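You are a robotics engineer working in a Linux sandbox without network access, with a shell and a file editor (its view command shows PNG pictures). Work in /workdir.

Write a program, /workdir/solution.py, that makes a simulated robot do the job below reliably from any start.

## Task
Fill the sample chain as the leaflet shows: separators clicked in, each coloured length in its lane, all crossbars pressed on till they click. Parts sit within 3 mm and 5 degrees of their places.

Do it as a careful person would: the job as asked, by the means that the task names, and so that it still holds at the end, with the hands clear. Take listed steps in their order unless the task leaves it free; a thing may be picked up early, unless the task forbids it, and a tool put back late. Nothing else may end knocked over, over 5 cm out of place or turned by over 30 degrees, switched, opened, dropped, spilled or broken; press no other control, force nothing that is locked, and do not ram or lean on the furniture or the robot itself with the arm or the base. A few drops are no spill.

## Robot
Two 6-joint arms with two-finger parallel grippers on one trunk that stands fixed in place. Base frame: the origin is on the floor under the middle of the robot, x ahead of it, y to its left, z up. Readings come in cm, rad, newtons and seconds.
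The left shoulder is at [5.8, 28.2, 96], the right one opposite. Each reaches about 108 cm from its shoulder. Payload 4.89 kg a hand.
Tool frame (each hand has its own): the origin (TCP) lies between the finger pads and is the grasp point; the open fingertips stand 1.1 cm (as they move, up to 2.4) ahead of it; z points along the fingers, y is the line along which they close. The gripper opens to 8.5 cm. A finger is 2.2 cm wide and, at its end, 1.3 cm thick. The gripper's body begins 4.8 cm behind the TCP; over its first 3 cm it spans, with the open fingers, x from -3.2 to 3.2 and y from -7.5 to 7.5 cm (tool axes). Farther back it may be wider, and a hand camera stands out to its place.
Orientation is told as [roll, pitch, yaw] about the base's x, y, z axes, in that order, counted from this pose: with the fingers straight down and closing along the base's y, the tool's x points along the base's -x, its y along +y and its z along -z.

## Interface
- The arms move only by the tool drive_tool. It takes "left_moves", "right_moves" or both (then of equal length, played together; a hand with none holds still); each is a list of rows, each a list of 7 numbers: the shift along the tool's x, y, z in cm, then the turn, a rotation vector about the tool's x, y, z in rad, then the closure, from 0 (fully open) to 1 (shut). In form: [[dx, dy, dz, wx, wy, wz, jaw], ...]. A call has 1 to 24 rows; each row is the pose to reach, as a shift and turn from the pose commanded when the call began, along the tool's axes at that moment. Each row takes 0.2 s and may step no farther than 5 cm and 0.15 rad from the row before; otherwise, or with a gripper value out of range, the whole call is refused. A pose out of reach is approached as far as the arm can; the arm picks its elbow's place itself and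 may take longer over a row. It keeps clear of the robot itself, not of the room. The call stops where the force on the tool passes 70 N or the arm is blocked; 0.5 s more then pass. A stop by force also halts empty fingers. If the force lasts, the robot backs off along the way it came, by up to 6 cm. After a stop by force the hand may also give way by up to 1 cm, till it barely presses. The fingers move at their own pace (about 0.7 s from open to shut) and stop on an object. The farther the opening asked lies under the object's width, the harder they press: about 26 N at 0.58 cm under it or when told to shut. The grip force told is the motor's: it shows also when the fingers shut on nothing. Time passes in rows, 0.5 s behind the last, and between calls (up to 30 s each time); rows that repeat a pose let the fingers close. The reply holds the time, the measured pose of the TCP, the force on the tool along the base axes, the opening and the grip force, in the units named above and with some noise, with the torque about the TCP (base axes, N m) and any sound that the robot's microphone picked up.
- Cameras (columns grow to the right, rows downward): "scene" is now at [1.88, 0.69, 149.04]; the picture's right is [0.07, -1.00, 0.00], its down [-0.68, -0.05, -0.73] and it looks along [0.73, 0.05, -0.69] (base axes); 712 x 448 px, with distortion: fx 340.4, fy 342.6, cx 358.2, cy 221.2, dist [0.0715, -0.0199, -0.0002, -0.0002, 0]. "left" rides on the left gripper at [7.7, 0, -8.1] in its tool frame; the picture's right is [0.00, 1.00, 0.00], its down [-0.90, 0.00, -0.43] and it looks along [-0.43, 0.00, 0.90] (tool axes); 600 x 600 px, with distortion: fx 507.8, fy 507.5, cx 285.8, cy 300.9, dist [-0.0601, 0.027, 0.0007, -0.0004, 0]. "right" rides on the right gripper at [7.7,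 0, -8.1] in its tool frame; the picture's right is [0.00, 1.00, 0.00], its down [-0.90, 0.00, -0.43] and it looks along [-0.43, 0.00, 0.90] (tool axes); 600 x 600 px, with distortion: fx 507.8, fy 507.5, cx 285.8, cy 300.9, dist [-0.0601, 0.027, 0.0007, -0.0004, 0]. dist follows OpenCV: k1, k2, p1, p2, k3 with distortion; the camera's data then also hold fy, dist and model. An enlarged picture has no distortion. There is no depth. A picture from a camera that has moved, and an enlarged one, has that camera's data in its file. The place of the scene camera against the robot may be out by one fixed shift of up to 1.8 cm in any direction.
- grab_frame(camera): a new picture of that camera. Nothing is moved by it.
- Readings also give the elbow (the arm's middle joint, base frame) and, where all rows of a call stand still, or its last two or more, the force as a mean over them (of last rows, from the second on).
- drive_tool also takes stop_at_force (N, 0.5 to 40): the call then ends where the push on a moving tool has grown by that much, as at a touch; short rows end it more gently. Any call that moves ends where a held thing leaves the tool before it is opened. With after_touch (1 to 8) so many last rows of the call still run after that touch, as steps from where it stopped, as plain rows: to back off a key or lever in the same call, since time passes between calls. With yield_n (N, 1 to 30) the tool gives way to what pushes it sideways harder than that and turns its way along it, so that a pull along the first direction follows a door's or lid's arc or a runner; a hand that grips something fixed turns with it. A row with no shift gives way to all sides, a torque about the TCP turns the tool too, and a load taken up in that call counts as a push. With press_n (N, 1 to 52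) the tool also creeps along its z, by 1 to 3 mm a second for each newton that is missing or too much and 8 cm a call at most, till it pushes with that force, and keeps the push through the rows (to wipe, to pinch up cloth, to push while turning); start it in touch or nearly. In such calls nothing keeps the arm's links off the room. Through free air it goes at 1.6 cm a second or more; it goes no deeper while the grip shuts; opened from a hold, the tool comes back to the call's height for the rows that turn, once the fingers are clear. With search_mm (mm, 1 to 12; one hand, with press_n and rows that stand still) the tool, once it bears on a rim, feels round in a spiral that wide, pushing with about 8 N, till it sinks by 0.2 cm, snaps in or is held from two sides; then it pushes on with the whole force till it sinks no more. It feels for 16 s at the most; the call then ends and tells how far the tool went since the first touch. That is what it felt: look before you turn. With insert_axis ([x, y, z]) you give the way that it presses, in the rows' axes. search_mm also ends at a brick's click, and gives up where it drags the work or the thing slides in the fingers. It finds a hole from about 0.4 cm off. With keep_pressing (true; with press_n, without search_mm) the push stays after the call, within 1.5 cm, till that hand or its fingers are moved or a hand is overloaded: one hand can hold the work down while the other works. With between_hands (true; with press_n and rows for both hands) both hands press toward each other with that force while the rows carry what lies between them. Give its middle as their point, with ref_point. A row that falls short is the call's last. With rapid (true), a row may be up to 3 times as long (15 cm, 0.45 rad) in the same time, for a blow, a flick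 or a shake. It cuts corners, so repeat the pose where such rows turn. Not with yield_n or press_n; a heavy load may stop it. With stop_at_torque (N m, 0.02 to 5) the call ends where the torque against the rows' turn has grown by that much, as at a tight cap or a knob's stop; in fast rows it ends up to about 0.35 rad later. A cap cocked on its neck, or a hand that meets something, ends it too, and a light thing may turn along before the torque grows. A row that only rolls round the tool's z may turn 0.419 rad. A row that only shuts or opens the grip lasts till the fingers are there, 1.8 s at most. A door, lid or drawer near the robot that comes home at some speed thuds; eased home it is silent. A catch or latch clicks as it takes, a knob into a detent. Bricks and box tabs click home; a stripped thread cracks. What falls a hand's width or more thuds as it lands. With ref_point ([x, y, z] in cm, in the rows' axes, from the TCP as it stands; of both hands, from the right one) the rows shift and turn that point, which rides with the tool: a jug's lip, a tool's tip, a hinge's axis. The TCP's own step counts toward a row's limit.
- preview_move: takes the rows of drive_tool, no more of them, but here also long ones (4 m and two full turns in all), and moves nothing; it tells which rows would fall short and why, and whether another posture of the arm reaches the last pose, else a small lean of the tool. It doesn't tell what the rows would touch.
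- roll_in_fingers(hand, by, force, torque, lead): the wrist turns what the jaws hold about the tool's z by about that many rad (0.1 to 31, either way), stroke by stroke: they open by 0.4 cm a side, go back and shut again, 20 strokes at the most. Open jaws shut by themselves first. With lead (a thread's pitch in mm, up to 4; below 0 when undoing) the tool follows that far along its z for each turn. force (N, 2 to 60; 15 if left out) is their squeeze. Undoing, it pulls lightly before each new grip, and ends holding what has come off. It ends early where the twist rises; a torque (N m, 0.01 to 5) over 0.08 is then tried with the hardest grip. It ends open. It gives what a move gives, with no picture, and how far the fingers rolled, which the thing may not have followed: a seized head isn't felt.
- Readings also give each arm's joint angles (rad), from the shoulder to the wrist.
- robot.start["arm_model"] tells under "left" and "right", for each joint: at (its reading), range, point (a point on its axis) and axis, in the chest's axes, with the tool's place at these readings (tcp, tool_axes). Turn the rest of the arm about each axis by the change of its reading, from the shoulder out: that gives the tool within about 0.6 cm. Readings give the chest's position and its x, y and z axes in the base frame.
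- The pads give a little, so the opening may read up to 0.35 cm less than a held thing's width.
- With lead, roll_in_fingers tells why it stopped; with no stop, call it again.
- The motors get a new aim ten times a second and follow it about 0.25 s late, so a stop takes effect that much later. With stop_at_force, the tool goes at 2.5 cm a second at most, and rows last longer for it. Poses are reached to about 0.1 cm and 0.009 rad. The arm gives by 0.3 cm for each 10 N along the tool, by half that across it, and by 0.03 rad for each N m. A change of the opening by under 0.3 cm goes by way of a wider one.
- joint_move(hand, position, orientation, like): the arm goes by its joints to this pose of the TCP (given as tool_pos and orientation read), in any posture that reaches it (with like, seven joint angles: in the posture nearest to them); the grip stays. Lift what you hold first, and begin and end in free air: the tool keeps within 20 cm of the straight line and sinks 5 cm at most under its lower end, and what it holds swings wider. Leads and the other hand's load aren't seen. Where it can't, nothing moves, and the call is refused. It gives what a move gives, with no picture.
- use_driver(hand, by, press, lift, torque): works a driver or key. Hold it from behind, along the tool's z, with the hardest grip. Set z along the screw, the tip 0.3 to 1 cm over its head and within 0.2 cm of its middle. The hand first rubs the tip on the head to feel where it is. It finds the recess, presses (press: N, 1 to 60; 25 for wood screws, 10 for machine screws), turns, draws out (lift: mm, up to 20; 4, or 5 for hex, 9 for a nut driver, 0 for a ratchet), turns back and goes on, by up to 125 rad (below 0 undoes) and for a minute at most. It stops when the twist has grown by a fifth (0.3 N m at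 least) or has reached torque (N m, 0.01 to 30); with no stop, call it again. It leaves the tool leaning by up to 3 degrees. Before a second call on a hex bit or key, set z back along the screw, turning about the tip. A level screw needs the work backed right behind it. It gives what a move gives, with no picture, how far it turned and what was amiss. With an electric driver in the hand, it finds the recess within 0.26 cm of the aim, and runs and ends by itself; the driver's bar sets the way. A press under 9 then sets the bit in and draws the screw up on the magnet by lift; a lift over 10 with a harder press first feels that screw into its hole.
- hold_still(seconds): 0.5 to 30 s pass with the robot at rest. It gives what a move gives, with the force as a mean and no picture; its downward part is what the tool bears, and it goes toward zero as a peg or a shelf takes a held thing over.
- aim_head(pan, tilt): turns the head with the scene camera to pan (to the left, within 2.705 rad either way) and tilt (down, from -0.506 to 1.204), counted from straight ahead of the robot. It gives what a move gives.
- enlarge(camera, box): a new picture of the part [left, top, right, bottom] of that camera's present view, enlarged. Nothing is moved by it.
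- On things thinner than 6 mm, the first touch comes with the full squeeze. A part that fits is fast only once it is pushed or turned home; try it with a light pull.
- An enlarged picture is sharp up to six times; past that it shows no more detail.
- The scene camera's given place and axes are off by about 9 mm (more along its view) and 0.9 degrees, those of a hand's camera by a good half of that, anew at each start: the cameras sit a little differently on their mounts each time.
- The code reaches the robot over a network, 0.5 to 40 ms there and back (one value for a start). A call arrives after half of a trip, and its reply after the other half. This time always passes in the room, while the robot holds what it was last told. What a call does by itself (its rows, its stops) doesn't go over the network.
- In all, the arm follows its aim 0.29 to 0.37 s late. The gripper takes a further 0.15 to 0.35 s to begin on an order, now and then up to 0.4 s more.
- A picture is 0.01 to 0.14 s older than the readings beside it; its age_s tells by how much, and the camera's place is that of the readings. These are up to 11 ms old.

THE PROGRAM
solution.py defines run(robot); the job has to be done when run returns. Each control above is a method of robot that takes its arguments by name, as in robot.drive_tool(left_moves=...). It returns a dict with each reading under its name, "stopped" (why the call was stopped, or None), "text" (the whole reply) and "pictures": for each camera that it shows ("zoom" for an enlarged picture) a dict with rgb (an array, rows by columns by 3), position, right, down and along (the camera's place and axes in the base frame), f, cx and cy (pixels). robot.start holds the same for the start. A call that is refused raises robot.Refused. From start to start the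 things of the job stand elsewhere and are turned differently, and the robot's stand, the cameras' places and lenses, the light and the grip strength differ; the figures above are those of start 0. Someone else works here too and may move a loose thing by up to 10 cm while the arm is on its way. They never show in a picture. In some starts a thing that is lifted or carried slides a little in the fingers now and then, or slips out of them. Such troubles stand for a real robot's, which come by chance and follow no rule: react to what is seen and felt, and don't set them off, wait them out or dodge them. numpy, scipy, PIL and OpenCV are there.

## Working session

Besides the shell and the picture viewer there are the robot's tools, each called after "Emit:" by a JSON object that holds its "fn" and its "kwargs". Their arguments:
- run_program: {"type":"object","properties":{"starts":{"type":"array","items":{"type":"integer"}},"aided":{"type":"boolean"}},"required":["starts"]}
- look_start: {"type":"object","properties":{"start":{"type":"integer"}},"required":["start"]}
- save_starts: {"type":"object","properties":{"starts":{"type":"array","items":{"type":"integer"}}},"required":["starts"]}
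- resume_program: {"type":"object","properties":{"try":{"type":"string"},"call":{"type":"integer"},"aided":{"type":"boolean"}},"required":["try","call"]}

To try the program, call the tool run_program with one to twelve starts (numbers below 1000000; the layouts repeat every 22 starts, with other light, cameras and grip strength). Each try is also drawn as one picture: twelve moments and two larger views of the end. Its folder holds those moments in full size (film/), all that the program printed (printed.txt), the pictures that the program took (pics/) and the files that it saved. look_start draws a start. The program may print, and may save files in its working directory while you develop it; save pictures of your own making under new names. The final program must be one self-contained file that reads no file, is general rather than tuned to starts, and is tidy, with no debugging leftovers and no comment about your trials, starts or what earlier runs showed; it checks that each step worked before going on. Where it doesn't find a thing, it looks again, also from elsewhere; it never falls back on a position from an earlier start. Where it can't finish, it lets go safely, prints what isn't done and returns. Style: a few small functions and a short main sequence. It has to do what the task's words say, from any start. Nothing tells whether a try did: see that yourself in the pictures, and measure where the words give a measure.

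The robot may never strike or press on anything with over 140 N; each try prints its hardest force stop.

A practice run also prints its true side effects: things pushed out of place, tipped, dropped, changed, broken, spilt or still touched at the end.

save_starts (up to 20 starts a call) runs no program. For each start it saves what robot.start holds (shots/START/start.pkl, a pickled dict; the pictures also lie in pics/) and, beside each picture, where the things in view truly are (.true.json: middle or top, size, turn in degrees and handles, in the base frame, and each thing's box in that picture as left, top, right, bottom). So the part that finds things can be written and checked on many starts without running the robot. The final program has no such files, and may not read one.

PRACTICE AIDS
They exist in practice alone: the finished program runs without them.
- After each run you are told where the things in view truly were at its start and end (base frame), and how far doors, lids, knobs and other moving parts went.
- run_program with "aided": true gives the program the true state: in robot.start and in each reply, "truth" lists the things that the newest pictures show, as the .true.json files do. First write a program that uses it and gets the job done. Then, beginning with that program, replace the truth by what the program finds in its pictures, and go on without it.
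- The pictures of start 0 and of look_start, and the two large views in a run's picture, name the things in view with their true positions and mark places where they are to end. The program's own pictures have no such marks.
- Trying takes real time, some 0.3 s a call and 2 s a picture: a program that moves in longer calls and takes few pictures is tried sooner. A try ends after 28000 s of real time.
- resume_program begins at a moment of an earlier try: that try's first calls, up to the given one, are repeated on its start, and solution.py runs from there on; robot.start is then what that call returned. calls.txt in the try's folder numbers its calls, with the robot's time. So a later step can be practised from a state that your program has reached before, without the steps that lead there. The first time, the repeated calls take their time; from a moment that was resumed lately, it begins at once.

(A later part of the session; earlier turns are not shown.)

```bash
cd /workdir; cat src/i_actions.py src/z_main.py; cat dev/dbg.py dev/mk.py
```

```text
# ---------------------------------------------------------------- handling parts

def hover(bench, plan):
    """Bring the open fingers over the grip; returns the arm."""
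    arm = bench.use(plan.arm)
    arm.opening = plan.opening
    arm.go(backed(plan.tool, 5.0))
    return arm


def lift(bench, arm, thing, plan):
    """Grip the part as planned and raise it; returns the arm."""
    tool = plan.tool
    arm.reach_to(backed(tool, 2.0))
    arm.settle(backed(tool, 2.0))
    arm.reach_to(tool, 0.25)
    if Relief(bench.others(thing)).gap(apply(tool, hand(plan.opening).points), 0) < 0.25:
        arm.move(lifted(tool, -0.35), pace=0.1, stop_at_force=1.5)
    arm.grip(thing.kind, tool @ plan.held, gently=plan.bite < 0.25)
    bench.loose.remove(thing)
    bench.vacated.append(thing.place)
    bench.doubt(thing)
    arm.rise()
    return arm


def pick(bench, thing, plan):
    """Lift the part after a last look from right above it."""
    arm, before = hover(bench, plan), thing.at
    support = fit(thing, [arm.look()], level(before) / 8, 0.4, bench.others(thing))
    if support < 0.3 or np.linalg.norm(thing.place - before[:3, 3]) > 0.6:
        thing.at = before
        if not arm.reluctance(plan.tool[None]):
            bench.tried.append(plan.tool[:3, 3])
            raise Failed(f"the {thing.kind.name} has been moved")
    return lift(bench, arm, thing, plan._replace(tool=thing.at @ inverse(before) @ plan.tool))


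def release(bench, arm):
    """Open the fingers and draw back; returns the part."""
    part, width, arm.load = Thing(arm.load.kind, arm.pose @ arm.load.at), arm.load.width, None
    bench.loose.append(part)
    arm.set_fingers(round(width + 0.6, 1))
    arm.rise()
    return part


def put_down(bench, arm, goal):
    """Lower the part till it touches."""
    tool = goal @ inverse(arm.load.at)
    arm.go(tool)
    if not arm.move(lifted(tool, 0.7), pace=0.5, stop_at_force=2):
        arm.move(lifted(tool, -0.4), pace=0.1, stop_at_force=1.5)
    release(bench, arm)


def put_anywhere(bench, arm):
    """Set the held part down on a free spot, the way up that it is."""
    relief, part = Relief(bench.others()), Thing(arm.load.kind, arm.pose @ arm.load.at)
    _, goal = placing(arm, arm.load, free_spots(part, relief)[:60], relief)
    if goal is None:
        raise Failed(f"there is no room to put the {part.kind.name} down")
    put_down(bench, arm, goal)


def gauge(arm, goal):
    """Measure how the part sits in the fingers, holding it beside its goal against the pale bench."""
    tool = goal @ inverse(arm.load.at)
    arm.go(slide(X, 4.5 * np.sign(tool[0, 0])) @ tool)
    part = Thing(arm.load.kind, arm.pose @ arm.load.at)
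    if fit(part, [arm.look()], IN_HAND, 0.6) > 0.4:
        arm.take(part.kind, part.at)


def press_home(arm, goal, force):
    """Feel the part into its seat and push; True if it clicks, or is fast under a light pull."""
    tool = goal @ inverse(arm.load.at)
    down = (-tool[2, :3]).tolist()
    arm.go(tool)
    arm.move(lifted(tool, 1.0), pace=0.5, stop_at_force=4)
    arm.settle(lifted(tool, 1.0))
    arm.drive([arm.pose] * 4, press_n=force, search_mm=4, insert_axis=down)
    if not arm.clicked and arm.pose[2, 3] < tool[2, 3] + 0.3:
        arm.drive([arm.pose] * 12, press_n=1.4 * force, insert_axis=down)
    if arm.clicked or arm.pose[2, 3] > tool[2, 3] + 0.15:
        return arm.clicked
    arm.move(lifted(arm.pose, 0.2), pace=0.1)
    return bool(arm.move(lifted(arm.pose, 0.6), pace=0.1, stop_at_force=5))


def click_in(bench, arm, seat):
    """Seat the held part, or else put it down for a fresh grip."""
    kind = arm.load.kind
    _, goal = placing(arm, arm.load, seat @ EITHER_WAY, Relief(bench.others()), -0.2)
    for _ in range(0 if goal is None else 3):
        if kind is BAR:
            gauge(arm, goal)
        if press_home(arm, goal, 20 if kind is BAR else 14):
            bench.accept(release(bench, arm), seat)
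            return
        arm.rise()
    put_anywhere(bench, arm)


def lay(bench, arm, goal):
    """Let a length go as low over its lane as the fingers can come."""
    tool = goal @ inverse(arm.load.at)
    arm.go(tool)
    if not arm.move(tool, pace=0.5, stop_at_force=3):
        arm.settle(tool)
    length = release(bench, arm)
    length.at = LANES[length.kind].copy()


def hand_over(bench, giver, offer):
    """Hold an upside-down crossbar on end, for the other hand to take by its top; returns that arm."""
    taker = next(arm for arm in bench.arms if arm is not giver)
    giver.go(offer @ inverse(giver.load.at))
    giver.settle(offer @ inverse(giver.load.at))
    between_separators = offer @ slide(X, 1.0) @ pinch(BAR.size[1], [0.45], 0.9)
    tool = min(between_separators @ EITHER_WAY, key=taker.strain)
    taker.opening = 3.6
    taker.go(tool @ slide(Z, -16))
    taker.move(tool @ slide(Z, -4))
    taker.reach_to(tool)
    taker.settle(tool)
    taker.grip(BAR, offer)
    giver.load = None
    giver.set_fingers(3.6)
    giver.move(giver.pose @ slide(Z, -8))
    return bench.use(taker)


def drag(bench, thing, plan):
    """Draw a part along under the shut fingertips, pressing lightly."""
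    arm = bench.use(plan.arm)
    bench.doubt(thing)
    thing.dragged += 1
    if not thing.kind.round:
        bench.tried.append(plan.tool[:3, 3])
    arm.opening = 0.0
    arm.go(plan.tool)
    touched = arm.move(lifted(plan.tool, 0.9), pace=0.4, stop_at_force=2)
    if touched or arm.move(lifted(plan.tool, -0.5), pace=0.1, stop_at_force=2):
        start, end = lifted(np.array([plan.tool, plan.goal]), arm.pose[2, 3] - plan.tool[2, 3] - 0.1)
        arm.move(start, start)
        arm.move(end, end, pace=0.15, stop_at_force=12)
        thing.at = slide(arm.pose[:3, 3] - start[:3, 3], 0.5) @ thing.at
    arm.rise()


# ---------------------------------------------------------------- choosing the next step

Step = namedtuple("Step", "cost arm do", defaults=[None] * 2)
NO_STEP = Step(np.inf)


def in_chain(thing):
    return (abs(thing.points[:, :2]) < [6.0, 17.5]).all(1).any()


def in_lane(length):
    off = length.place - LANES[length.kind][:3, 3]
    return (abs(off) < [0.9, 8.0, 0.45]).all() and abs(length.at[1, 0]) > 0.99


def drag_step(bench, thing, relief, ways):
    """The step that drags the part in the first of these ways (point, travel, twist) for which the hand has room."""
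    plan = first_of(cheapest(plan_drag(arm, relief, *way) for arm in bench.arms) for way in ways)
    return Step(plan.cost, plan.arm, lambda: drag(bench, thing, plan))


def trim(bench, length, seat, relief):
    """Accept a length that lies true in its lane, or roll it nearer."""
    if seat is None or not length.kind.round or not in_lane(length):
        return NO_STEP
    off, skew = (length.place - seat[:3, 3]) * [1, 1, 0], length.at[0, 0] / length.at[1, 0]
    if np.linalg.norm(off) < min(0.16 + 0.02 * length.dragged, 0.22) and abs(skew) < 0.05:
        return Step(0, None, lambda: bench.accept(length, seat))
    y = 8.4 * np.sign(skew * off[0])
    point = length.place + [skew * (y - off[1]), y - off[1], length.kind.size[2] / 2]
    shift = np.clip(-off - X * skew * y * (abs(skew) >= 0.05), [-0.8, -2, 0], [0.8, 2, 0])
    travels = (shift * [2 * share, 1, 0] for share in (1, 0.7, 0.45))
    return drag_step(bench, length, relief, ((point - travel / 4, travel) for travel in travels))


def fish(bench, thing, _seat, relief):
    """The step toward lifting a separator that lies flat between the floor bars.

    The fingers get down there only at one place, with the knuckle on the tenon's side leaning over the wall.
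    """
    middle, axis = thing.middle, thing.at[:3, 2]
    if thing.kind is not SEPARATOR or middle[2] > 1.52 or abs(thing.at[2, 0]) < 0.9 or any(abs(middle[:2]) > [5, 10]):
        return NO_STEP
    side, twist = -np.sign(axis[0]), -np.arctan(axis[1] / axis[0])
    place = np.array([1.38 * side, 5.6 * (middle[1] // 5.6) + 2.8, 1.25])
    shift = (place - middle) * [1, 1, 0]
    if abs(shift[0]) > 0.22 or abs(twist) > 0.12:
        return drag_step(bench, thing, relief, ((middle + 0.35 * Z, share * shift, share * twist) for share in (1, 0.4)))
    tools = (slide(place - X * shift) @ spin(Y, -0.1 * side) @ spin(Z, np.pi / 2 - twist / 2) @ FINGERS_DOWN
             @ slide(Z, -fingertip(3.7)) @ EITHER_WAY)
    arm, tool = min(itertools.product(bench.arms, tools), key=lambda pair: pair[0].strain(pair[1]))
    plan = Plan(0, arm, tool, None, inverse(tool) @ thing.at, 3.7, 0.15)
    return Step(arm.strain(tool), arm, lambda: put_anywhere(bench, lift(bench, hover(bench, plan), thing, plan)))


def offer_to(arm):
    """Where this arm holds a crossbar on end, its top toward the other arm."""
    return pose([-2, 0, 14], np.column_stack([Z, -arm.side * X, -arm.side * Y]))


def onward(bench, thing, seat, relief):
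    """The step that takes the part toward its seat."""
    kind = thing.kind
    if seat is None or on_edge(thing):
        return NO_STEP
    if kind.round:
        goals = np.vstack([lifted(goal, span(0.1, 4.3, 0.3)) for goal in seat @ EITHER_WAY])
        plan = plan_grip(bench.arms, thing, goals, relief, span(-0.3, 0.3, 0.06))
        return Step(plan.cost, plan.arm, lambda: lay(bench, pick(bench, thing, plan), plan.goal))
    if upright(thing):
        plan = plan_grip(bench.arms, thing, seat @ EITHER_WAY, relief, span(-0.3, 0.3, 0.1), span(-0.6, 0.6, 0.2))
        return Step(plan.cost, plan.arm, lambda: click_in(bench, pick(bench, thing, plan), seat))
    if kind is SEPARATOR:
        plan = plan_grip(bench.arms, thing, free_spots(Thing(kind, np.eye(4)), relief)[:16], relief, span(-0.6, 0.6, 0.3))
        return Step(plan.cost + 2, plan.arm, lambda: put_down(bench, pick(bench, thing, plan), plan.goal))
    plan = cheapest(plan_grip([arm], Thing(BAR, at), offer_to(arm)[None], relief, [-0.6, -0.7], [-0.45, -0.6])
                    for arm in bench.arms for at in thing.at @ EITHER_WAY)
    return Step(plan.cost + 2, plan.arm, lambda: click_in(bench, hand_over(bench, pick(bench, thing, plan), plan.goal), seat))


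def aside(bench, thing, seat, relief):
    """The step that takes the part to a free spot; if it has a seat, to a new spot from which it can go on."""
    def leads_on(spot):
        return onward(bench, Thing(thing.kind, rested(Thing(thing.kind, spot), relief)), seat, relief).arm

    def to(goals):
        return plan_grip(bench.arms, thing, np.array(list(goals)), relief, least_bite=0.12)

    if on_edge(thing) or not to(lifted(thing.at, [8])).arm:
        return NO_STEP
    spots, count = free_spots(thing, relief), 6
    if seat is not None:
        spots = spots[cdist(spots[:, :3, 3], [thing.place, *bench.vacated]).min(1) > 2.5][:350]
        spots, count = filter(leads_on, spots[::len(spots) // 51 + 1]), 2
    spots = iter(spots)
    plan = first_of(to(itertools.islice(spots, count)) for _ in range(4))
    return Step(plan.cost, plan.arm, lambda: put_down(bench, pick(bench, thing, plan), plan.goal))


def helpful_shifts(bench, thing, relief):
    """The ways in which the part can slide, first those after which the fingers can take it."""
    ways, lengths = spin(Z, np.arange(12) * np.pi / 6)[:, None, :3, 0], span(0.4, 3.6, 0.4)
    slope = np.linalg.norm((thing.at @ upper_face(thing)[0])[:2, 2])
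    shifts, points = ways * lengths[:, None], apply(thing.at, footing(thing.kind))
    free = relief.gap(points + shifts[:, :, None], 0) > min(0, relief.gap(points, 0)) - 0.2 - slope * lengths
    shifts = shifts[:, ::2][np.cumprod(free, axis=1)[:, ::2] > 0]

    def cost(shift):
        moved = Thing(thing.kind, rested(Thing(thing.kind, slide(shift) @ thing.at), relief))
        plan = plan_grip([bench.nearest(moved.place)], moved, lifted(moved.at, [8]), relief,
                         span(-0.8, 0.8, 0.4), span(-0.6, 0.6, 0.3), least_bite=0.12)
        far = np.linalg.norm(moved.place - bench.nearest(moved.place).base)
        return min(plan.cost, TOO_DEAR) - 0.1 * np.linalg.norm(shift) + 0.2 * max(far, 90)

    return sorted(shifts, key=cost)


def nudge(bench, thing, _seat, relief):
    """The step that tips a crossbar off its edge, or draws a part to where the fingers have more room."""
    point = (thing.at @ upper_face(thing)[0])[:3, 3]
    if on_edge(thing):
        shifts = [-2.2 * unit(thing.at[:3, 2] * [1, 1, 0])]
    else:
        shifts = helpful_shifts(bench, thing, relief)
    return drag_step(bench, thing, relief, ((point, shift) for shift in shifts))


def advance(bench):
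    """Take one step toward filling the next seat, or any lane; loose parts in the chain come first."""
    empty = bench.empty_seats()
    seats = {kind: seat for kind, seat in empty if kind.round} if empty[0][0].round else dict(empty[:1])
    parts = [thing for thing in bench.loose if thing.kind.depths]
    parts = [thing for thing in parts if in_chain(thing)] or [thing for thing in parts if thing.kind in seats]
    for way in (trim, fish, onward, aside, nudge):
        steps = ((way(bench, thing, seats.get(thing.kind), Relief(bench.others(thing))), thing) for thing in parts)
        step, thing = min(steps, key=lambda pair: pair[0].cost, default=(NO_STEP, None))
        if step.cost == np.inf:
            continue
        if thing.measured:
            step.do()
        elif not bench.inspect(thing, step.arm):
            print(f"The {thing.kind.name} is not where it was.")
            bench.forget(thing.place)
            bench.take_stock(thing.place)
        return
    raise Failed(f"no {' or '.join(kind.name for kind in seats)} could be found or reached")


# ---------------------------------------------------------------- the job

def let_go(bench):
    """Leave both hands empty and above everything."""
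    for arm in sorted(bench.arms, key=lambda arm: arm.load is not None):
        with contextlib.suppress(Failed):
            if arm.load:
                put_anywhere(bench, bench.use(arm))
        with contextlib.suppress(Failed):
            arm.load = None
            arm.set_fingers(round(min(float(arm.reading("grip_width")) + 0.6, FULL_OPENING), 1))
            arm.rise()


def recover(bench):
    """After a mishap: free the hands and look anew at everything near it."""
    place = bench.busy.pose[:3, 3]
    bench.tried.append(place)
    let_go(bench)
    bench.forget(place)
    with contextlib.suppress(Failed):
        bench.take_stock(place)


def fill(bench):
    """Work step by step till every seat is filled or the work gets no further."""
    idle = most = 0
    while bench.empty_seats():
        try:
            advance(bench)
            idle += 1
        except Failed as mishap:
            print(f"Trying again: {mishap}.")
            recover(bench)
            idle += 4
        if len(bench.seated) > most:
            idle, most = 0, len(bench.seated)
        if idle > 90:
            raise Failed("the work gets no further")


def run(robot):
    bench = Bench(robot)
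    try:
        bench.find_chain()
        bench.take_stock()
        bench.survey()
        fill(bench)
    except Failed as trouble:
        print(f"Stopped: {trouble}.")
    let_go(bench)
    with contextlib.suppress(Failed):
        bench.use(None)
    left = [kind.name for kind, _ in bench.empty_seats()]
    print(f"Not in place: {', '.join(left)}." if left else "The chain is filled.")


# ======================================================= dev only
import pickle, builtins, time as _time, traceback, resource, os
cv2.setNumThreads(1)
np.set_printoptions(precision=2, suppress=True, linewidth=200)
_log=open('log.txt','w'); _T0=_time.time(); _S={'n':0,'rec':[],'robot':None,'bench':None}
def print(*a): builtins.print(*a,file=_log,flush=True)
def ps(at):
    return '(%.2f %.2f %.2f | yaw %.0f xz %.2f yz %.2f zz %.2f)'%(*at[:3,3],np.degrees(np.arctan2(at[1,0],at[0,0])),at[2,0],at[2,1],at[2,2])
class _Robot:
    def __init__(s,r): s.r=r; s.start=r.start; s.Refused=r.Refused; s.truth=None
    def __getattr__(s,k):
        def call(**kw):
            _S['n']+=1; out=getattr(s.r,k)(**kw); s.last=out
            if out.get('truth'): s.truth=out['truth']
            return out
        return call
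def _truth(thing,eye):
    T=_S['robot'].truth
    if not T: return ''
    key={'rack':'cable rest','tray':'crossbar stand','stand':'separator stand'}.get(thing.kind.name,thing.kind.name.split()[0])
    c=[t for t in T if (t['name']==key or (thing.kind.round and key in t['name']))]
    if not c: return ' T:none'
    mid=apply(thing.at,np.array([thing.kind.shape[:,0].min(0),thing.kind.shape[:,1].max(0)]).mean(0))
    P=[apply(inverse(eye.chain),t['centre'])*[1,1,0]+Z*(t['centre'][2]-74) for t in c]
    k=int(np.argmin([np.linalg.norm(p-mid) for p in P]))
    return ' T:err %s yaw %s tilt %s'%(mid-P[k],c[k]['yaw'],c[k]['tilt'])
def _vrec(v): return dict(n=v.n,name=v.eye.name,chain=v.eye.chain,mount=v.eye.mount,tint=v.tint,own=[(o.at,o.kind.shape[1,0,1]*2) for o in v.own])
def _trec(ts): return [(t.kind.name,t.at.copy()) for t in ts]
def _wrap(owner,name,after=None,before=None):
    g=globals(); f=getattr(owner,name) if owner else g[name]
    def w(*a,**k):
        pre=before(*a,**k) if before else None
        t=_time.process_time(); r=f(*a,**k)
        if after: after(r,pre,_time.process_time()-t,*a,**k)
        return r
    setattr(owner,name,w) if owner else g.__setitem__(name,w)
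def _pic(v,pre,dt,eye,*a,**k): v.n=_S['n']; v.tint=eye.tint.copy()
_wrap(Eye,'picture',_pic)
def _drv(r,pre,dt,arm,poses,**o):
    st=arm.readings
    if r or st['heard'] or 'press_n' in o or _S.get('trace'):
        print('   #%d t%.0f %s'%(_S['n'],st['time'],arm.name[0]),{k:v for k,v in o.items() if k!='insert_axis'},'at',arm.pose[:3,3],'load',(arm.pose@arm.load.at)[:3,3] if arm.load else None,'F',arm.reading('wrist_force'),'w',arm.reading('grip_width'),st['heard'],(r or '')[:110])
_wrap(Arm,'drive',_drv)
def _grip(arm,kind,at,gently=False,_f=Arm.grip):
    try: _f(arm,kind,at,gently)
    finally: print('   #%d grip%s w %.2f f %.0f tool %s held %s'%(_S['n'],' gently'*int(gently),arm.reading('grip_width'),arm.reading('grip_force'),arm.pose[:3,3],(inverse(arm.pose)@at)[:3,3]))
Arm.grip=_grip
def _meas(r,pre,dt,thing,views,others):
    print(' #%d measure %s %s sup %.2f %s moved %.2f %.1fs'%(_S['n'],views[0].eye.name[0],thing.kind.name,r[0],ps(r[1]),np.linalg.norm(r[1][:3,3]-thing.place),dt)+_truth(Thing(thing.kind,r[1]),views[0].eye))
    _S['rec'].append(dict(what='measure',n=_S['n'],thing=_trec([thing])[0],views=[_vrec(v) for v in views],others=_trec(others),result=r,truth=_S['robot'].truth))
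_wrap(None,'measure',_meas)
import sys as _sys
def _fit(r,pre,dt,thing,views,freedom,reach=1.0,others=()):
    who=_sys._getframe(2).f_code.co_name
    if who in('pick','gauge','check_sockets'):
        print('  #%d %s fit %s sup %.2f step %s'%(_S['n'],who,thing.kind.name,r,step_of(inverse(pre)@thing.at))+_truth(thing,views[0].eye))
        _S['rec'].append(dict(what=who,n=_S['n'],thing=(thing.kind.name,pre),views=[_vrec(v) for v in views],others=_trec(others),result=(r,thing.at.copy()),truth=_S['robot'].truth))
_wrap(None,'fit',_fit,lambda thing,*a,**k:thing.at.copy())
def _pick(bench,thing,plan):
    print(' #%d PICK %s %s cost %.2f open %.1f toolz %s held %s -> %s'%(_S['n'],plan.arm.name,thing.kind.name,plan.cost,plan.opening,plan.tool[:3,2],plan.held[:3,3],ps(plan.goal) if plan.goal is not None else None)+' bite %.2f'%plan.bite,'from',ps(thing.at),'tooly',plan.tool[:3,1])
_wrap(None,'lift',None,lambda bench,arm,thing,plan:_pick(bench,thing,plan))
_wrap(None,'drag',None,lambda bench,thing,plan:print(' #%d DRAG %s %s at %s by %s'%(_S['n'],plan.arm.name,thing.kind.name,ps(plan.tool),plan.goal[:3,3]-plan.tool[:3,3])))
for _n in('hand_over','put_down','put_anywhere','let_go'): _wrap(None,_n,None,lambda *a,_n=_n:print(' #%d %s'%(_S['n'],_n)))
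def _state(bench):
    return dict(n=_S['n'],cal={e.name:(e.chain,e.mount,e.tint) for e in [bench.head]+[a.eye for a in bench.arms]},told=bench.head_told,loose=_trec(bench.loose),seated=_trec(bench.seated),opening=[a.opening for a in bench.arms])
def _adv(bench):
    kind,seat=bench.empty_seats()[0]
    print('#%d t%.0f real %.0f cpu %.0f rss %.0f ADVANCE %s %s seated %d'%(_S['n'],bench.arms[0].readings['time'],_time.time()-_T0,_time.process_time(),resource.getrusage(0).ru_maxrss/1e3,kind.name,seat[:3,3],len(bench.seated)))
    _S['fails']=sum(l.startswith('Trying') for l in open('log.txt'))
    if _S['fails']>_S.get('maxfail',6): raise RuntimeError('too many failures (dev)')
    if resource.getrusage(0).ru_maxrss>420e3: raise RuntimeError('memory (dev)')
    if _time.time()-_T0>_S.get('maxreal',3000): raise RuntimeError('real time (dev)')
    _S['rec'].append(dict(what='state',**_state(bench))); _save()
_wrap(None,'advance',None,_adv)
_wrap(None,'calibrate',lambda r,p,dt,arm:print('#%d calibrated'%_S['n'],arm.name,ps(arm.eye.chain),step_of(arm.eye.mount),arm.eye.tint,'%.1fs'%dt))
def _find(bench,kind,places,_f=Bench.find):
    print('#%d find %s x%d'%(_S['n'],kind.name,bench.missing(kind)))
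    def gen():
        for s,at in places:
            print('  candidate %.2f %s'%(s,ps(at))); yield s,at
    _f(bench,kind,gen())
Bench.find=_find
def _loc(kind,views,height,known=(),area=None):
    if area is None: _S['rec'].append(dict(what='find',n=_S['n'],kind=kind.name,views=[_vrec(v) for v in views],others=_trec(known)))
_wrap(None,'locate',None,_loc)
_wrap(None,'changes',None,lambda view,place,before,moved:_S['rec'].append(dict(what='changes',n=_S['n'],place=place,views=[_vrec(view)],others=_trec(moved),known=_trec(_S['bench'].others()),truth=_S['robot'].truth)))
_wrap(None,'ground_plan',None,lambda view,place:_S['rec'].append(dict(what='detail',n=_S['n'],place=place,views=[_vrec(view)])))
_wrap(Bench,'__init__',lambda r,p,dt,b,robot:_S.update(bench=b))
def _save(): pickle.dump(_S['rec'],open('rec.pkl','wb'))
KINDS={k.name:k for k in(*LANES,STAND,TRAY,RACK,BAR,SEPARATOR,CHAIN,PLATE,BACKDROP)}
_run=run
def run(robot):
    r=_S['robot']=_Robot(robot)
    try: globals().get('experiment',_run)(r)
    except Exception: print(traceback.format_exc()); builtins.print(traceback.format_exc()[-600:])
    finally:
        _save(); b=_S['bench']; print('END #%d real %.0f cpu %.0f rss %.0f'%(_S['n'],_time.time()-_T0,_time.process_time(),resource.getrusage(0).ru_maxrss/1e3))
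        if b: pickle.dump(_state(b),open('end.pkl','wb'))
        builtins.print('seated',len(b.seated) if b else None,'calls',_S['n'],'retries',[l.strip()[14:] for l in open('log.txt') if l.startswith('Trying') and 'forced' not in l][:6])
import sys,glob,re
# mk.py clean | mk.py [exp.py [run ncall]]
src=''.join(open(f).read() for f in sorted(glob.glob('/workdir/src/*.py')))
if sys.argv[1:2]!=['clean']:
    src+=open('/workdir/dev/dbg.py').read()
    if len(sys.argv)>2:
        import pickle,json,numpy as np
        run,n=sys.argv[2],int(sys.argv[3])
        st=[r for r in pickle.load(open(f'/workdir/runs/{run}/rec.pkl','rb')) if r['what']=='state' and r['n']==n][-1]
        lens={c:json.load(open(f'/workdir/runs/{run}/pics/000_{c}.json')) for c in('left','right','scene')}
        import base64
        src+=f'''
import base64
ST=pickle.loads(base64.b64decode({base64.b64encode(pickle.dumps(st))!r}))
LENS={lens!r}
def resumed(robot):
    robot.start=dict(robot.start); robot.start.update(robot.hold_still(seconds=0.5))
    robot.start['pictures']={{c:dict(l,rgb=np.zeros((448,712,3) if c=='scene' else (600,600,3),np.uint8)) for c,l in LENS.items()}}
    b=Bench(robot); _S['n']+=ST['n']
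    for e in [b.head]+[a.eye for a in b.arms]: e.chain,e.mount,e.tint=ST['cal'][e.name]
    for a,o in zip(b.arms,ST['opening']): a.opening=o
    b.head_told=ST['told']; b.loose,b.seated=([Thing(KINDS[n],at) for n,at in ST[k]] for k in('loose','seated'))
    for t in b.seated: t.at=min((s for k,s in SEATS if k is t.kind),key=lambda s:abs(s-t.at).sum())
    return b
'''
    if len(sys.argv)>1: src+=open(sys.argv[1]).read()
open('/workdir/solution.py','w').write(src); compile(src,'solution.py','exec'); print(len(src.splitlines()),'lines')
```

```bash
cd /workdir; ls runs | tail -15; for r in runs/025*; do echo == $r; grep -n -E "PICK .* length|slipped" $r/log.txt | grep -B1 -E "length slipped" | cut -c1-260; done 2>/dev/null | head -80; cat tmp/ed.py
```

```text
024_start72
024_start73
024_start74
024_start78
025_start88
025_start89
025_start90
025_start91
025_start92
025_start93
025_start94
025_start95
025_start96
025_start97
025_start98
== runs/025_start88
== runs/025_start89
142: #319 PICK right orange length cost 11.98 open 2.1 toolz [-0.25  0.47 -0.85] held [-11.92   0.     7.81] -> (-3.00 -38.00 0.80 | yaw -90 xz 0.00 yz 0.00 zz 1.00) bite 0.88 from (17.00 3.66 2.24 | yaw 76 xz 0.00 yz -0.00 zz 1.00) tooly [-0.89  0.22  0.39]
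146:Trying again: the orange length slipped out.
== runs/025_start90
68: #155 PICK left orange length cost 0.85 open 3.0 toolz [ 0. -0. -1.] held [0.   0.   2.32] -> (15.00 38.00 0.80 | yaw 180 xz 0.00 yz 0.00 zz 1.00) bite 0.90 from (-1.32 -5.05 2.38 | yaw 93 xz -0.00 yz 0.00 zz 1.00) tooly [ 1.    0.05 -0.  ]
70:Trying again: the orange length slipped out.
80: #178 PICK left orange length cost 0.85 open 3.0 toolz [-0.  0. -1.] held [0.   0.   2.32] -> (15.00 38.00 0.80 | yaw 180 xz 0.00 yz 0.00 zz 1.00) bite 0.90 from (-1.29 -5.07 2.38 | yaw 93 xz 0.00 yz -0.00 zz 1.00) tooly [1.   0.05 0.  ]
82:Trying again: the orange length slipped out.
92: #200 PICK left orange length cost 1.24 open 2.5 toolz [-0.  0. -1.] held [0.   0.   2.32] -> (15.00 38.00 0.80 | yaw 180 xz 0.00 yz 0.00 zz 1.00) bite 0.90 from (-2.15 -5.10 2.38 | yaw 93 xz 0.00 yz -0.00 zz 1.00) tooly [1.   0.05 0.  ]
94:Trying again: the orange length slipped out.
== runs/025_start91
== runs/025_start92
== runs/025_start93
== runs/025_start94
== runs/025_start95
== runs/025_start96
135: #321 PICK left grey length cost 2.44 open 2.3 toolz [-0.21 -0.06 -0.98] held [-3.   -0.    2.07] -> (1.30 0.00 3.30 | yaw 90 xz 0.00 yz 0.00 zz 1.00) bite 1.05 from (9.78 0.36 2.08 | yaw 84 xz -0.08 yz -0.00 zz 1.00) tooly [ 0.97 -0.11 -0.2 ]
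137:Trying again: the grey length slipped out.
== runs/025_start97
== runs/025_start98
def sub(path, old, new, count=1):
    path='/workdir/'+(path if '.' in path else 'src/'+path+'.py')
    s=open(path).read()
    assert old in s, (path, old)
    open(path,'w').write(s.replace(old,new,count))
def between(path, a, b, new):
    path='/workdir/'+(path if '.' in path else 'src/'+path+'.py')
    s=open(path).read(); i=s.index(a); j=s.index(b,i) if b else len(s)
    open(path,'w').write(s[:i]+new+s[j:])
```

```bash
cd /workdir; grep -h -E "PICK .* length" runs/02[2-5]*/log.txt | sed -E 's/.*PICK [a-z]+ ([a-z]+) length.* bite ([0-9.]+).*/\1 \2/' | sort | uniq -c
```

```text
      6 blue 0.95
     43 blue 1.15
      1 green 0.70
      2 green 0.95
     29 green 1.15
      2 grey 0.76
      7 grey 0.80
      5 grey 1.05
     30 grey 1.25
      1 orange 0.88
      8 orange 0.90
      2 orange 1.15
     33 orange 1.35
```

```bash
cd /workdir; sed -n 64,112p runs/025_start90/log.txt | cut -c1-260; echo; sed -n 140,148p runs/025_start89/log.txt | cut -c1-260; echo;  sed -n 133,138p runs/025_start96/log.txt | cut -c1-260; grep -A4 -E "PICK .* (orange length.*bite 0.9|grey length.*bite 0.[78])" runs/02[2-5]*/log.txt | grep -E "PICK|grip|Trying" | cut -c1-200
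```

```text
  candidate 0.39 (-6.50 3.90 1.30 | yaw 92 xz 0.00 yz 0.00 zz 1.00)
  candidate 0.36 (15.70 -36.00 1.30 | yaw 101 xz 0.00 yz 0.00 zz 1.00)
#153 t351 real 428 cpu 67 rss 237 ADVANCE separator [ 2.6 -5.6  4.3] seated 0
  #155 pick fit orange length sup 1.00 step [-0.    0.01 -0.    0.   -0.   -0.  ] T:err [-0.05 -0.08 -0.02] yaw 93.0 tilt 0
 #155 PICK left orange length cost 0.85 open 3.0 toolz [ 0. -0. -1.] held [0.   0.   2.32] -> (15.00 38.00 0.80 | yaw 180 xz 0.00 yz 0.00 zz 1.00) bite 0.90 from (-1.32 -5.05 2.38 | yaw 93 xz -0.00 yz 0.00 zz 1.00) tooly [ 1.    0.05 -0.  ]
   #161 grip w 1.56 f 33 tool [-1.21 -5.05  4.75] held [ 0.01 -0.12  2.37]
Trying again: the orange length slipped out.
 #162 let_go
#169 find orange length x1
  candidate 0.98 (-1.40 -4.80 2.00 | yaw 93 xz 0.00 yz 0.00 zz 1.00)
 #176 measure l orange length sup 0.94 (-1.28 -5.07 2.38 | yaw 93 xz 0.00 yz -0.00 zz 1.00) moved 0.48 3.9s T:err [-0.01 -0.1  -0.02] yaw 93.0 tilt 0
  candidate 0.37 (-0.50 -23.40 2.00 | yaw 93 xz 0.00 yz 0.00 zz 1.00)
  candidate 0.27 (-2.30 13.80 2.00 | yaw 93 xz 0.00 yz 0.00 zz 1.00)
  candidate 0.12 (-2.00 -30.00 2.00 | yaw 84 xz 0.00 yz 0.00 zz 1.00)
#176 t388 real 468 cpu 75 rss 237 ADVANCE separator [ 2.6 -5.6  4.3] seated 0
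  #178 pick fit orange length sup 1.00 step [ 0.    0.01 -0.   -0.   -0.   -0.  ] T:err [-0.02 -0.1  -0.02] yaw 93.0 tilt 0
 #178 PICK left orange length cost 0.85 open 3.0 toolz [-0.  0. -1.] held [0.   0.   2.32] -> (15.00 38.00 0.80 | yaw 180 xz 0.00 yz 0.00 zz 1.00) bite 0.90 from (-1.29 -5.07 2.38 | yaw 93 xz 0.00 yz -0.00 zz 1.00) tooly [1.   0.05 0.  ]
   #184 grip w 1.55 f 32 tool [-1.3  -5.07  4.73] held [-0.01  0.01  2.35]
Trying again: the orange length slipped out.
 #185 let_go
#191 find orange length x1
  candidate 0.96 (-2.30 -4.80 2.00 | yaw 93 xz 0.00 yz 0.00 zz 1.00)
 #198 measure l orange length sup 0.97 (-2.16 -5.10 2.38 | yaw 93 xz 0.00 yz -0.00 zz 1.00) moved 0.51 4.6s T:err [-0.09 -0.04 -0.02] yaw 93.0 tilt 45
  candidate 0.38 (-1.40 -23.40 2.00 | yaw 93 xz 0.00 yz 0.00 zz 1.00)
  candidate 0.25 (-2.90 13.80 2.00 | yaw 91 xz 0.00 yz 0.00 zz 1.00)
  candidate 0.12 (0.70 -29.70 2.00 | yaw 99 xz 0.00 yz 0.00 zz 1.00)
#198 t428 real 511 cpu 83 rss 237 ADVANCE separator [ 2.6 -5.6  4.3] seated 0
  #200 pick fit orange length sup 1.00 step [ 0.   -0.01 -0.   -0.   -0.   -0.  ] T:err [-0.08 -0.04 -0.02] yaw 93.0 tilt 45
 #200 PICK left orange length cost 1.24 open 2.5 toolz [-0.  0. -1.] held [0.   0.   2.32] -> (15.00 38.00 0.80 | yaw 180 xz 0.00 yz 0.00 zz 1.00) bite 0.90 from (-2.15 -5.10 2.38 | yaw 93 xz 0.00 yz -0.00 zz 1.00) tooly [1.   0.05 0.  ]
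   #206 grip w 1.51 f 32 tool [-2.18 -5.09  4.8 ] held [-0.02  0.03  2.42]
Trying again: the orange length slipped out.
 #207 let_go
#214 find orange length x1
  candidate 0.98 (-2.60 -5.10 2.00 | yaw 93 xz 0.00 yz 0.00 zz 1.00)
 #221 measure l orange length sup 0.98 (-2.59 -5.12 2.38 | yaw 93 xz 0.00 yz -0.00 zz 1.00) moved 0.38 4.8s T:err [-0.02 -0.05 -0.02] yaw 93.0 tilt 68
  candidate 0.38 (-1.70 -23.70 2.00 | yaw 93 xz 0.00 yz 0.00 zz 1.00)
  candidate 0.27 (-3.50 13.50 2.00 | yaw 93 xz 0.00 yz 0.00 zz 1.00)
  candidate 0.12 (-3.20 -30.30 2.00 | yaw 84 xz 0.00 yz 0.00 zz 1.00)
#221 t471 real 555 cpu 91 rss 237 ADVANCE separator [ 2.6 -5.6  4.3] seated 0
  #223 pick fit orange length sup 1.00 step [ 0.   -0.02 -0.    0.   -0.    0.  ] T:err [ 0.01 -0.05 -0.02] yaw 93.0 tilt 68
 #223 PICK left orange length cost 1.93 open 2.1 toolz [-0.  0. -1.] held [1.5  0.   2.32] -> (15.00 38.00 0.80 | yaw 180 xz 0.00 yz 0.00 zz 1.00) bite 0.90 from (-2.56 -5.12 2.38 | yaw 93 xz 0.00 yz -0.00 zz 1.00) tooly [1.   0.05 0.  ]
   #228 t489 l {'stop_at_force': 4} at [-2.5  -6.66  5.61] load None F [ 1.3 -0.5 -0.5] w 2.1 None stopped in row 5 (left hand): the force on the tool changed by as much as was asked; the commanded pose now li
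Trying again: something is in the hand's way.
 #228 let_go
#237 find orange length x1
  candidate 0.91 (-2.60 -5.70 2.00 | yaw 93 xz 0.00 yz 0.00 zz 1.00)
 #244 measure r orange length sup 0.99 (-2.55 -5.13 2.38 | yaw 93 xz 0.00 yz -0.00 zz 1.00) moved 0.68 4.7s T:err [ 0.09  0.01 -0.02] yaw 93.0 tilt 68
  candidate 0.35 (-3.50 12.90 2.00 | yaw 93 xz 0.00 yz 0.00 zz 1.00)
  candidate 0.26 (-1.70 -24.30 2.00 | yaw 93 xz 0.00 yz 0.00 zz 1.00)

#317 t704 real 867 cpu 136 rss 238 ADVANCE blue length [-1.3  0.   2.2] seated 7
  #319 pick fit orange length sup 0.98 step [ 0.08  0.07 -0.   -0.   -0.   -0.  ] T:err [-0.02  0.05  0.04] yaw -104.0 tilt 0
 #319 PICK right orange length cost 11.98 open 2.1 toolz [-0.25  0.47 -0.85] held [-11.92   0.     7.81] -> (-3.00 -38.00 0.80 | yaw -90 xz 0.00 yz 0.00 zz 1.00) bite 0.88 from (17.00 3.66 2.24 | yaw 76 xz 0.00 yz -0.00 zz 1.00) tooly [-0.89  0.22  0.39]
   #325 t743 r {'stop_at_force': 1.5} at [ 14.56 -10.14   4.32] load None F [0.2 0.3 1.3] w 2.11 None stopped in row 5 (right hand): the force on the tool changed by as much as was asked; the commanded pose now l
   #326 grip w 1.56 f 34 tool [ 14.57 -10.16   4.37] held [-11.95   0.01   7.66]
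 #327 put_down
Trying again: the orange length slipped out.
 #329 let_go
#336 find orange length x1

#318 t668 real 795 cpu 127 rss 238 ADVANCE grey length [1.3 0.  2.3] seated 7
  #321 pick fit grey length sup 0.35 step [-0.   -0.05 -0.   -0.   -0.    0.  ] T:err [0.03 0.1  0.48] yaw -96.0 tilt 158
 #321 PICK left grey length cost 2.44 open 2.3 toolz [-0.21 -0.06 -0.98] held [-3.   -0.    2.07] -> (1.30 0.00 3.30 | yaw 90 xz 0.00 yz 0.00 zz 1.00) bite 1.05 from (9.78 0.36 2.08 | yaw 84 xz -0.08 yz -0.00 zz 1.00) tooly [ 0.97 -0.11 -0.2 ]
   #327 grip w 1.30 f 20 tool [10.5   3.51  3.81] held [-3.06  0.    2.02]
Trying again: the grey length slipped out.
 #329 let_go
runs/023_start55/log.txt: #146 PICK left orange length cost 1.29 open 2.5 toolz [ 0.  0. -1.] held [-0.    0.    2.32] -> (-5.00 42.00 0.80 | yaw 90 xz 0.00 yz 0.00 zz 1.00) bite 0.90 from (-2.16 -7.3
runs/023_start55/log.txt-   #152 grip w 1.56 f 45 tool [-2.2  -7.35  4.68] held [ 0.01 -0.03  2.31]
runs/023_start59/log.txt: #538 PICK left grey length cost 4.46 open 2.8 toolz [ 0.18 -0.39 -0.9 ] held [-3.12 -0.    4.09] -> (1.30 0.00 4.50 | yaw 90 xz 0.00 yz 0.00 zz 1.00) bite 0.76 from (28.09 12
runs/023_start59/log.txt-   #545 grip w 1.39 f 34 tool [27.64 16.62  2.9 ] held [-3.2   0.04  3.86]
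runs/024_start68/log.txt: #147 PICK left orange length cost 0.85 open 3.0 toolz [ 0. -0. -1.] held [0.   0.   2.32] -> (15.00 38.00 0.80 | yaw 180 xz 0.00 yz 0.00 zz 1.00) bite 0.90 from (-1.31 -5.05 
runs/024_start68/log.txt-   #153 grip w 1.57 f 35 tool [-1.3  -4.99  4.67] held [-0.07 -0.01  2.29]
runs/025_start89/log.txt: #345 PICK right orange length cost 3.15 open 3.0 toolz [-0.14 -0.14 -0.98] held [2.   0.   2.32] -> (-3.90 0.00 5.20 | yaw 90 xz 0.00 yz 0.00 zz 1.00) bite 0.90 from (12.13 -
runs/025_start89/log.txt-   #351 grip w 1.60 f 34 tool [ 10.83 -23.49   3.74] held [ 1.99 -0.04  2.31]
runs/025_start90/log.txt: #155 PICK left orange length cost 0.85 open 3.0 toolz [ 0. -0. -1.] held [0.   0.   2.32] -> (15.00 38.00 0.80 | yaw 180 xz 0.00 yz 0.00 zz 1.00) bite 0.90 from (-1.32 -5.05 
runs/025_start90/log.txt-   #161 grip w 1.56 f 33 tool [-1.21 -5.05  4.75] held [ 0.01 -0.12  2.37]
runs/025_start90/log.txt-Trying again: the orange length slipped out.
runs/025_start90/log.txt: #178 PICK left orange length cost 0.85 open 3.0 toolz [-0.  0. -1.] held [0.   0.   2.32] -> (15.00 38.00 0.80 | yaw 180 xz 0.00 yz 0.00 zz 1.00) bite 0.90 from (-1.29 -5.07 
runs/025_start90/log.txt-   #184 grip w 1.55 f 32 tool [-1.3  -5.07  4.73] held [-0.01  0.01  2.35]
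runs/025_start90/log.txt-Trying again: the orange length slipped out.
runs/025_start90/log.txt: #200 PICK left orange length cost 1.24 open 2.5 toolz [-0.  0. -1.] held [0.   0.   2.32] -> (15.00 38.00 0.80 | yaw 180 xz 0.00 yz 0.00 zz 1.00) bite 0.90 from (-2.15 -5.10 
runs/025_start90/log.txt-   #206 grip w 1.51 f 32 tool [-2.18 -5.09  4.8 ] held [-0.02  0.03  2.42]
runs/025_start90/log.txt-Trying again: the orange length slipped out.
runs/025_start90/log.txt: #223 PICK left orange length cost 1.93 open 2.1 toolz [-0.  0. -1.] held [1.5  0.   2.32] -> (15.00 38.00 0.80 | yaw 180 xz 0.00 yz 0.00 zz 1.00) bite 0.90 from (-2.56 -5.12 
runs/025_start90/log.txt-Trying again: something is in the hand's way.
runs/025_start92/log.txt: #562 PICK right grey length cost 4.76 open 2.8 toolz [ 0.2   0.38 -0.9 ] held [-4.04  0.    4.48] -> (1.30 0.00 4.50 | yaw 90 xz 0.00 yz 0.00 zz 1.00) bite 0.76 from (26.57 -
runs/025_start92/log.txt-   #569 grip w 1.40 f 33 tool [ 25.82 -15.64   3.14] held [-4.14 -0.02  4.45]
runs/025_start92/log.txt: #1050 PICK right grey length cost 1.02 open 2.8 toolz [-0. -0. -1.] held [-1.    0.    2.32] -> (1.30 0.00 3.00 | yaw 90 xz 0.00 yz 0.00 zz 1.00) bite 0.80 from (1.23 1.08 4.
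runs/025_start92/log.txt-   #1056 grip w 0.00 f 26 tool [1.23 0.09 6.75] held [-0.99 -0.01  2.37]
runs/025_start92/log.txt-Trying again: the fingers missed the grey length.
runs/025_start94/log.txt: #334 PICK right grey length cost 2.07 open 2.8 toolz [ 0.18  0.21 -0.96] held [-1.75  0.    2.89] -> (1.30 0.00 2.70 | yaw 90 xz 0.00 yz 0.00 zz 1.00) bite 0.80 from (20.54 -
runs/025_start94/log.txt-   #340 grip w 1.37 f 34 tool [20.23 -3.97  4.65] held [-1.75  0.04  2.95]
runs/025_start95/log.txt: #469 PICK left orange length cost 3.36 open 2.5 toolz [ 0.39  0.   -0.92] held [-1.   -0.    2.32] -> (-3.90 0.00 5.20 | yaw 90 xz 0.00 yz 0.00 zz 1.00) bite 0.90 from (19.32
runs/025_start95/log.txt-   #476 grip w 1.55 f 21 tool [18.43 -0.27  4.29] held [-1.05  0.05  2.17]
runs/025_start95/log.txt: #1491 PICK right grey length cost 1.61 open 2.8 toolz [ 0.2   0.21 -0.96] held [-1.75  0.    2.89] -> (1.30 0.00 3.00 | yaw 90 xz 0.00 yz 0.00 zz 1.00) bite 0.80 from (0.78 0
runs/025_start95/log.txt-   #1497 grip w 0.01 f 17 tool [ 0.28 -1.97  6.52] held [-1.74  0.01  2.9 ]
runs/025_start95/log.txt-Trying again: the fingers missed the grey length.
runs/025_start95/log.txt: #1614 PICK left grey length cost 1.74 open 2.8 toolz [-0.39  0.02 -0.92] held [1.   0.   2.32] -> (1.30 0.00 3.00 | yaw 90 xz 0.00 yz 0.00 zz 1.00) bite 0.80 from (0.93 0.31 
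runs/025_start95/log.txt-   #1617 grip w 0.00 f 16 tool [ 1.85 -0.71  6.21] held [ 0.97 -0.05  2.31]
runs/025_start95/log.txt-Trying again: the fingers missed the grey length.
runs/025_start96/log.txt: #393 PICK left grey length cost 4.16 open 2.8 toolz [-0.02 -0.08 -1.  ] held [8.5  0.   2.32] -> (13.00 38.00 0.70 | yaw 90 xz 0.00 yz 0.00 zz 1.00) bite 0.80 from (10.51 -0.
runs/025_start96/log.txt-   #399 grip w 0.02 f 10 tool [ 8.95 -8.33  5.12] held [8.57 0.01 2.22]
runs/025_start96/log.txt-Trying again: the fingers missed the grey length.
runs/025_start96/log.txt: #479 PICK right grey length cost 1.55 open 2.8 toolz [ 0.01  0.11 -0.99] held [-2.73  0.    3.09] -> (1.30 0.00 3.00 | yaw 90 xz 0.00 yz 0.00 zz 1.00) bite 0.80 from (10.02 -
runs/025_start96/log.txt-   #485 grip w 0.01 f 10 tool [ 9.69 -2.99  5.12] held [-2.63  0.04  3.29]
runs/025_start96/log.txt-Trying again: the fingers missed the grey length.
runs/025_start98/log.txt: #442 PICK right grey length cost 7.45 open 2.3 toolz [-0.2  -0.   -0.98] held [-12.     0.     2.32] -> (21.00 -26.00 0.70 | yaw 90 xz 0.00 yz 0.00 zz 1.00) bite 0.80 from (1
runs/025_start98/log.txt-   #446 grip w 1.38 f 21 tool [10.98 -7.31  2.87] held [-11.98   0.06   2.25]
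```

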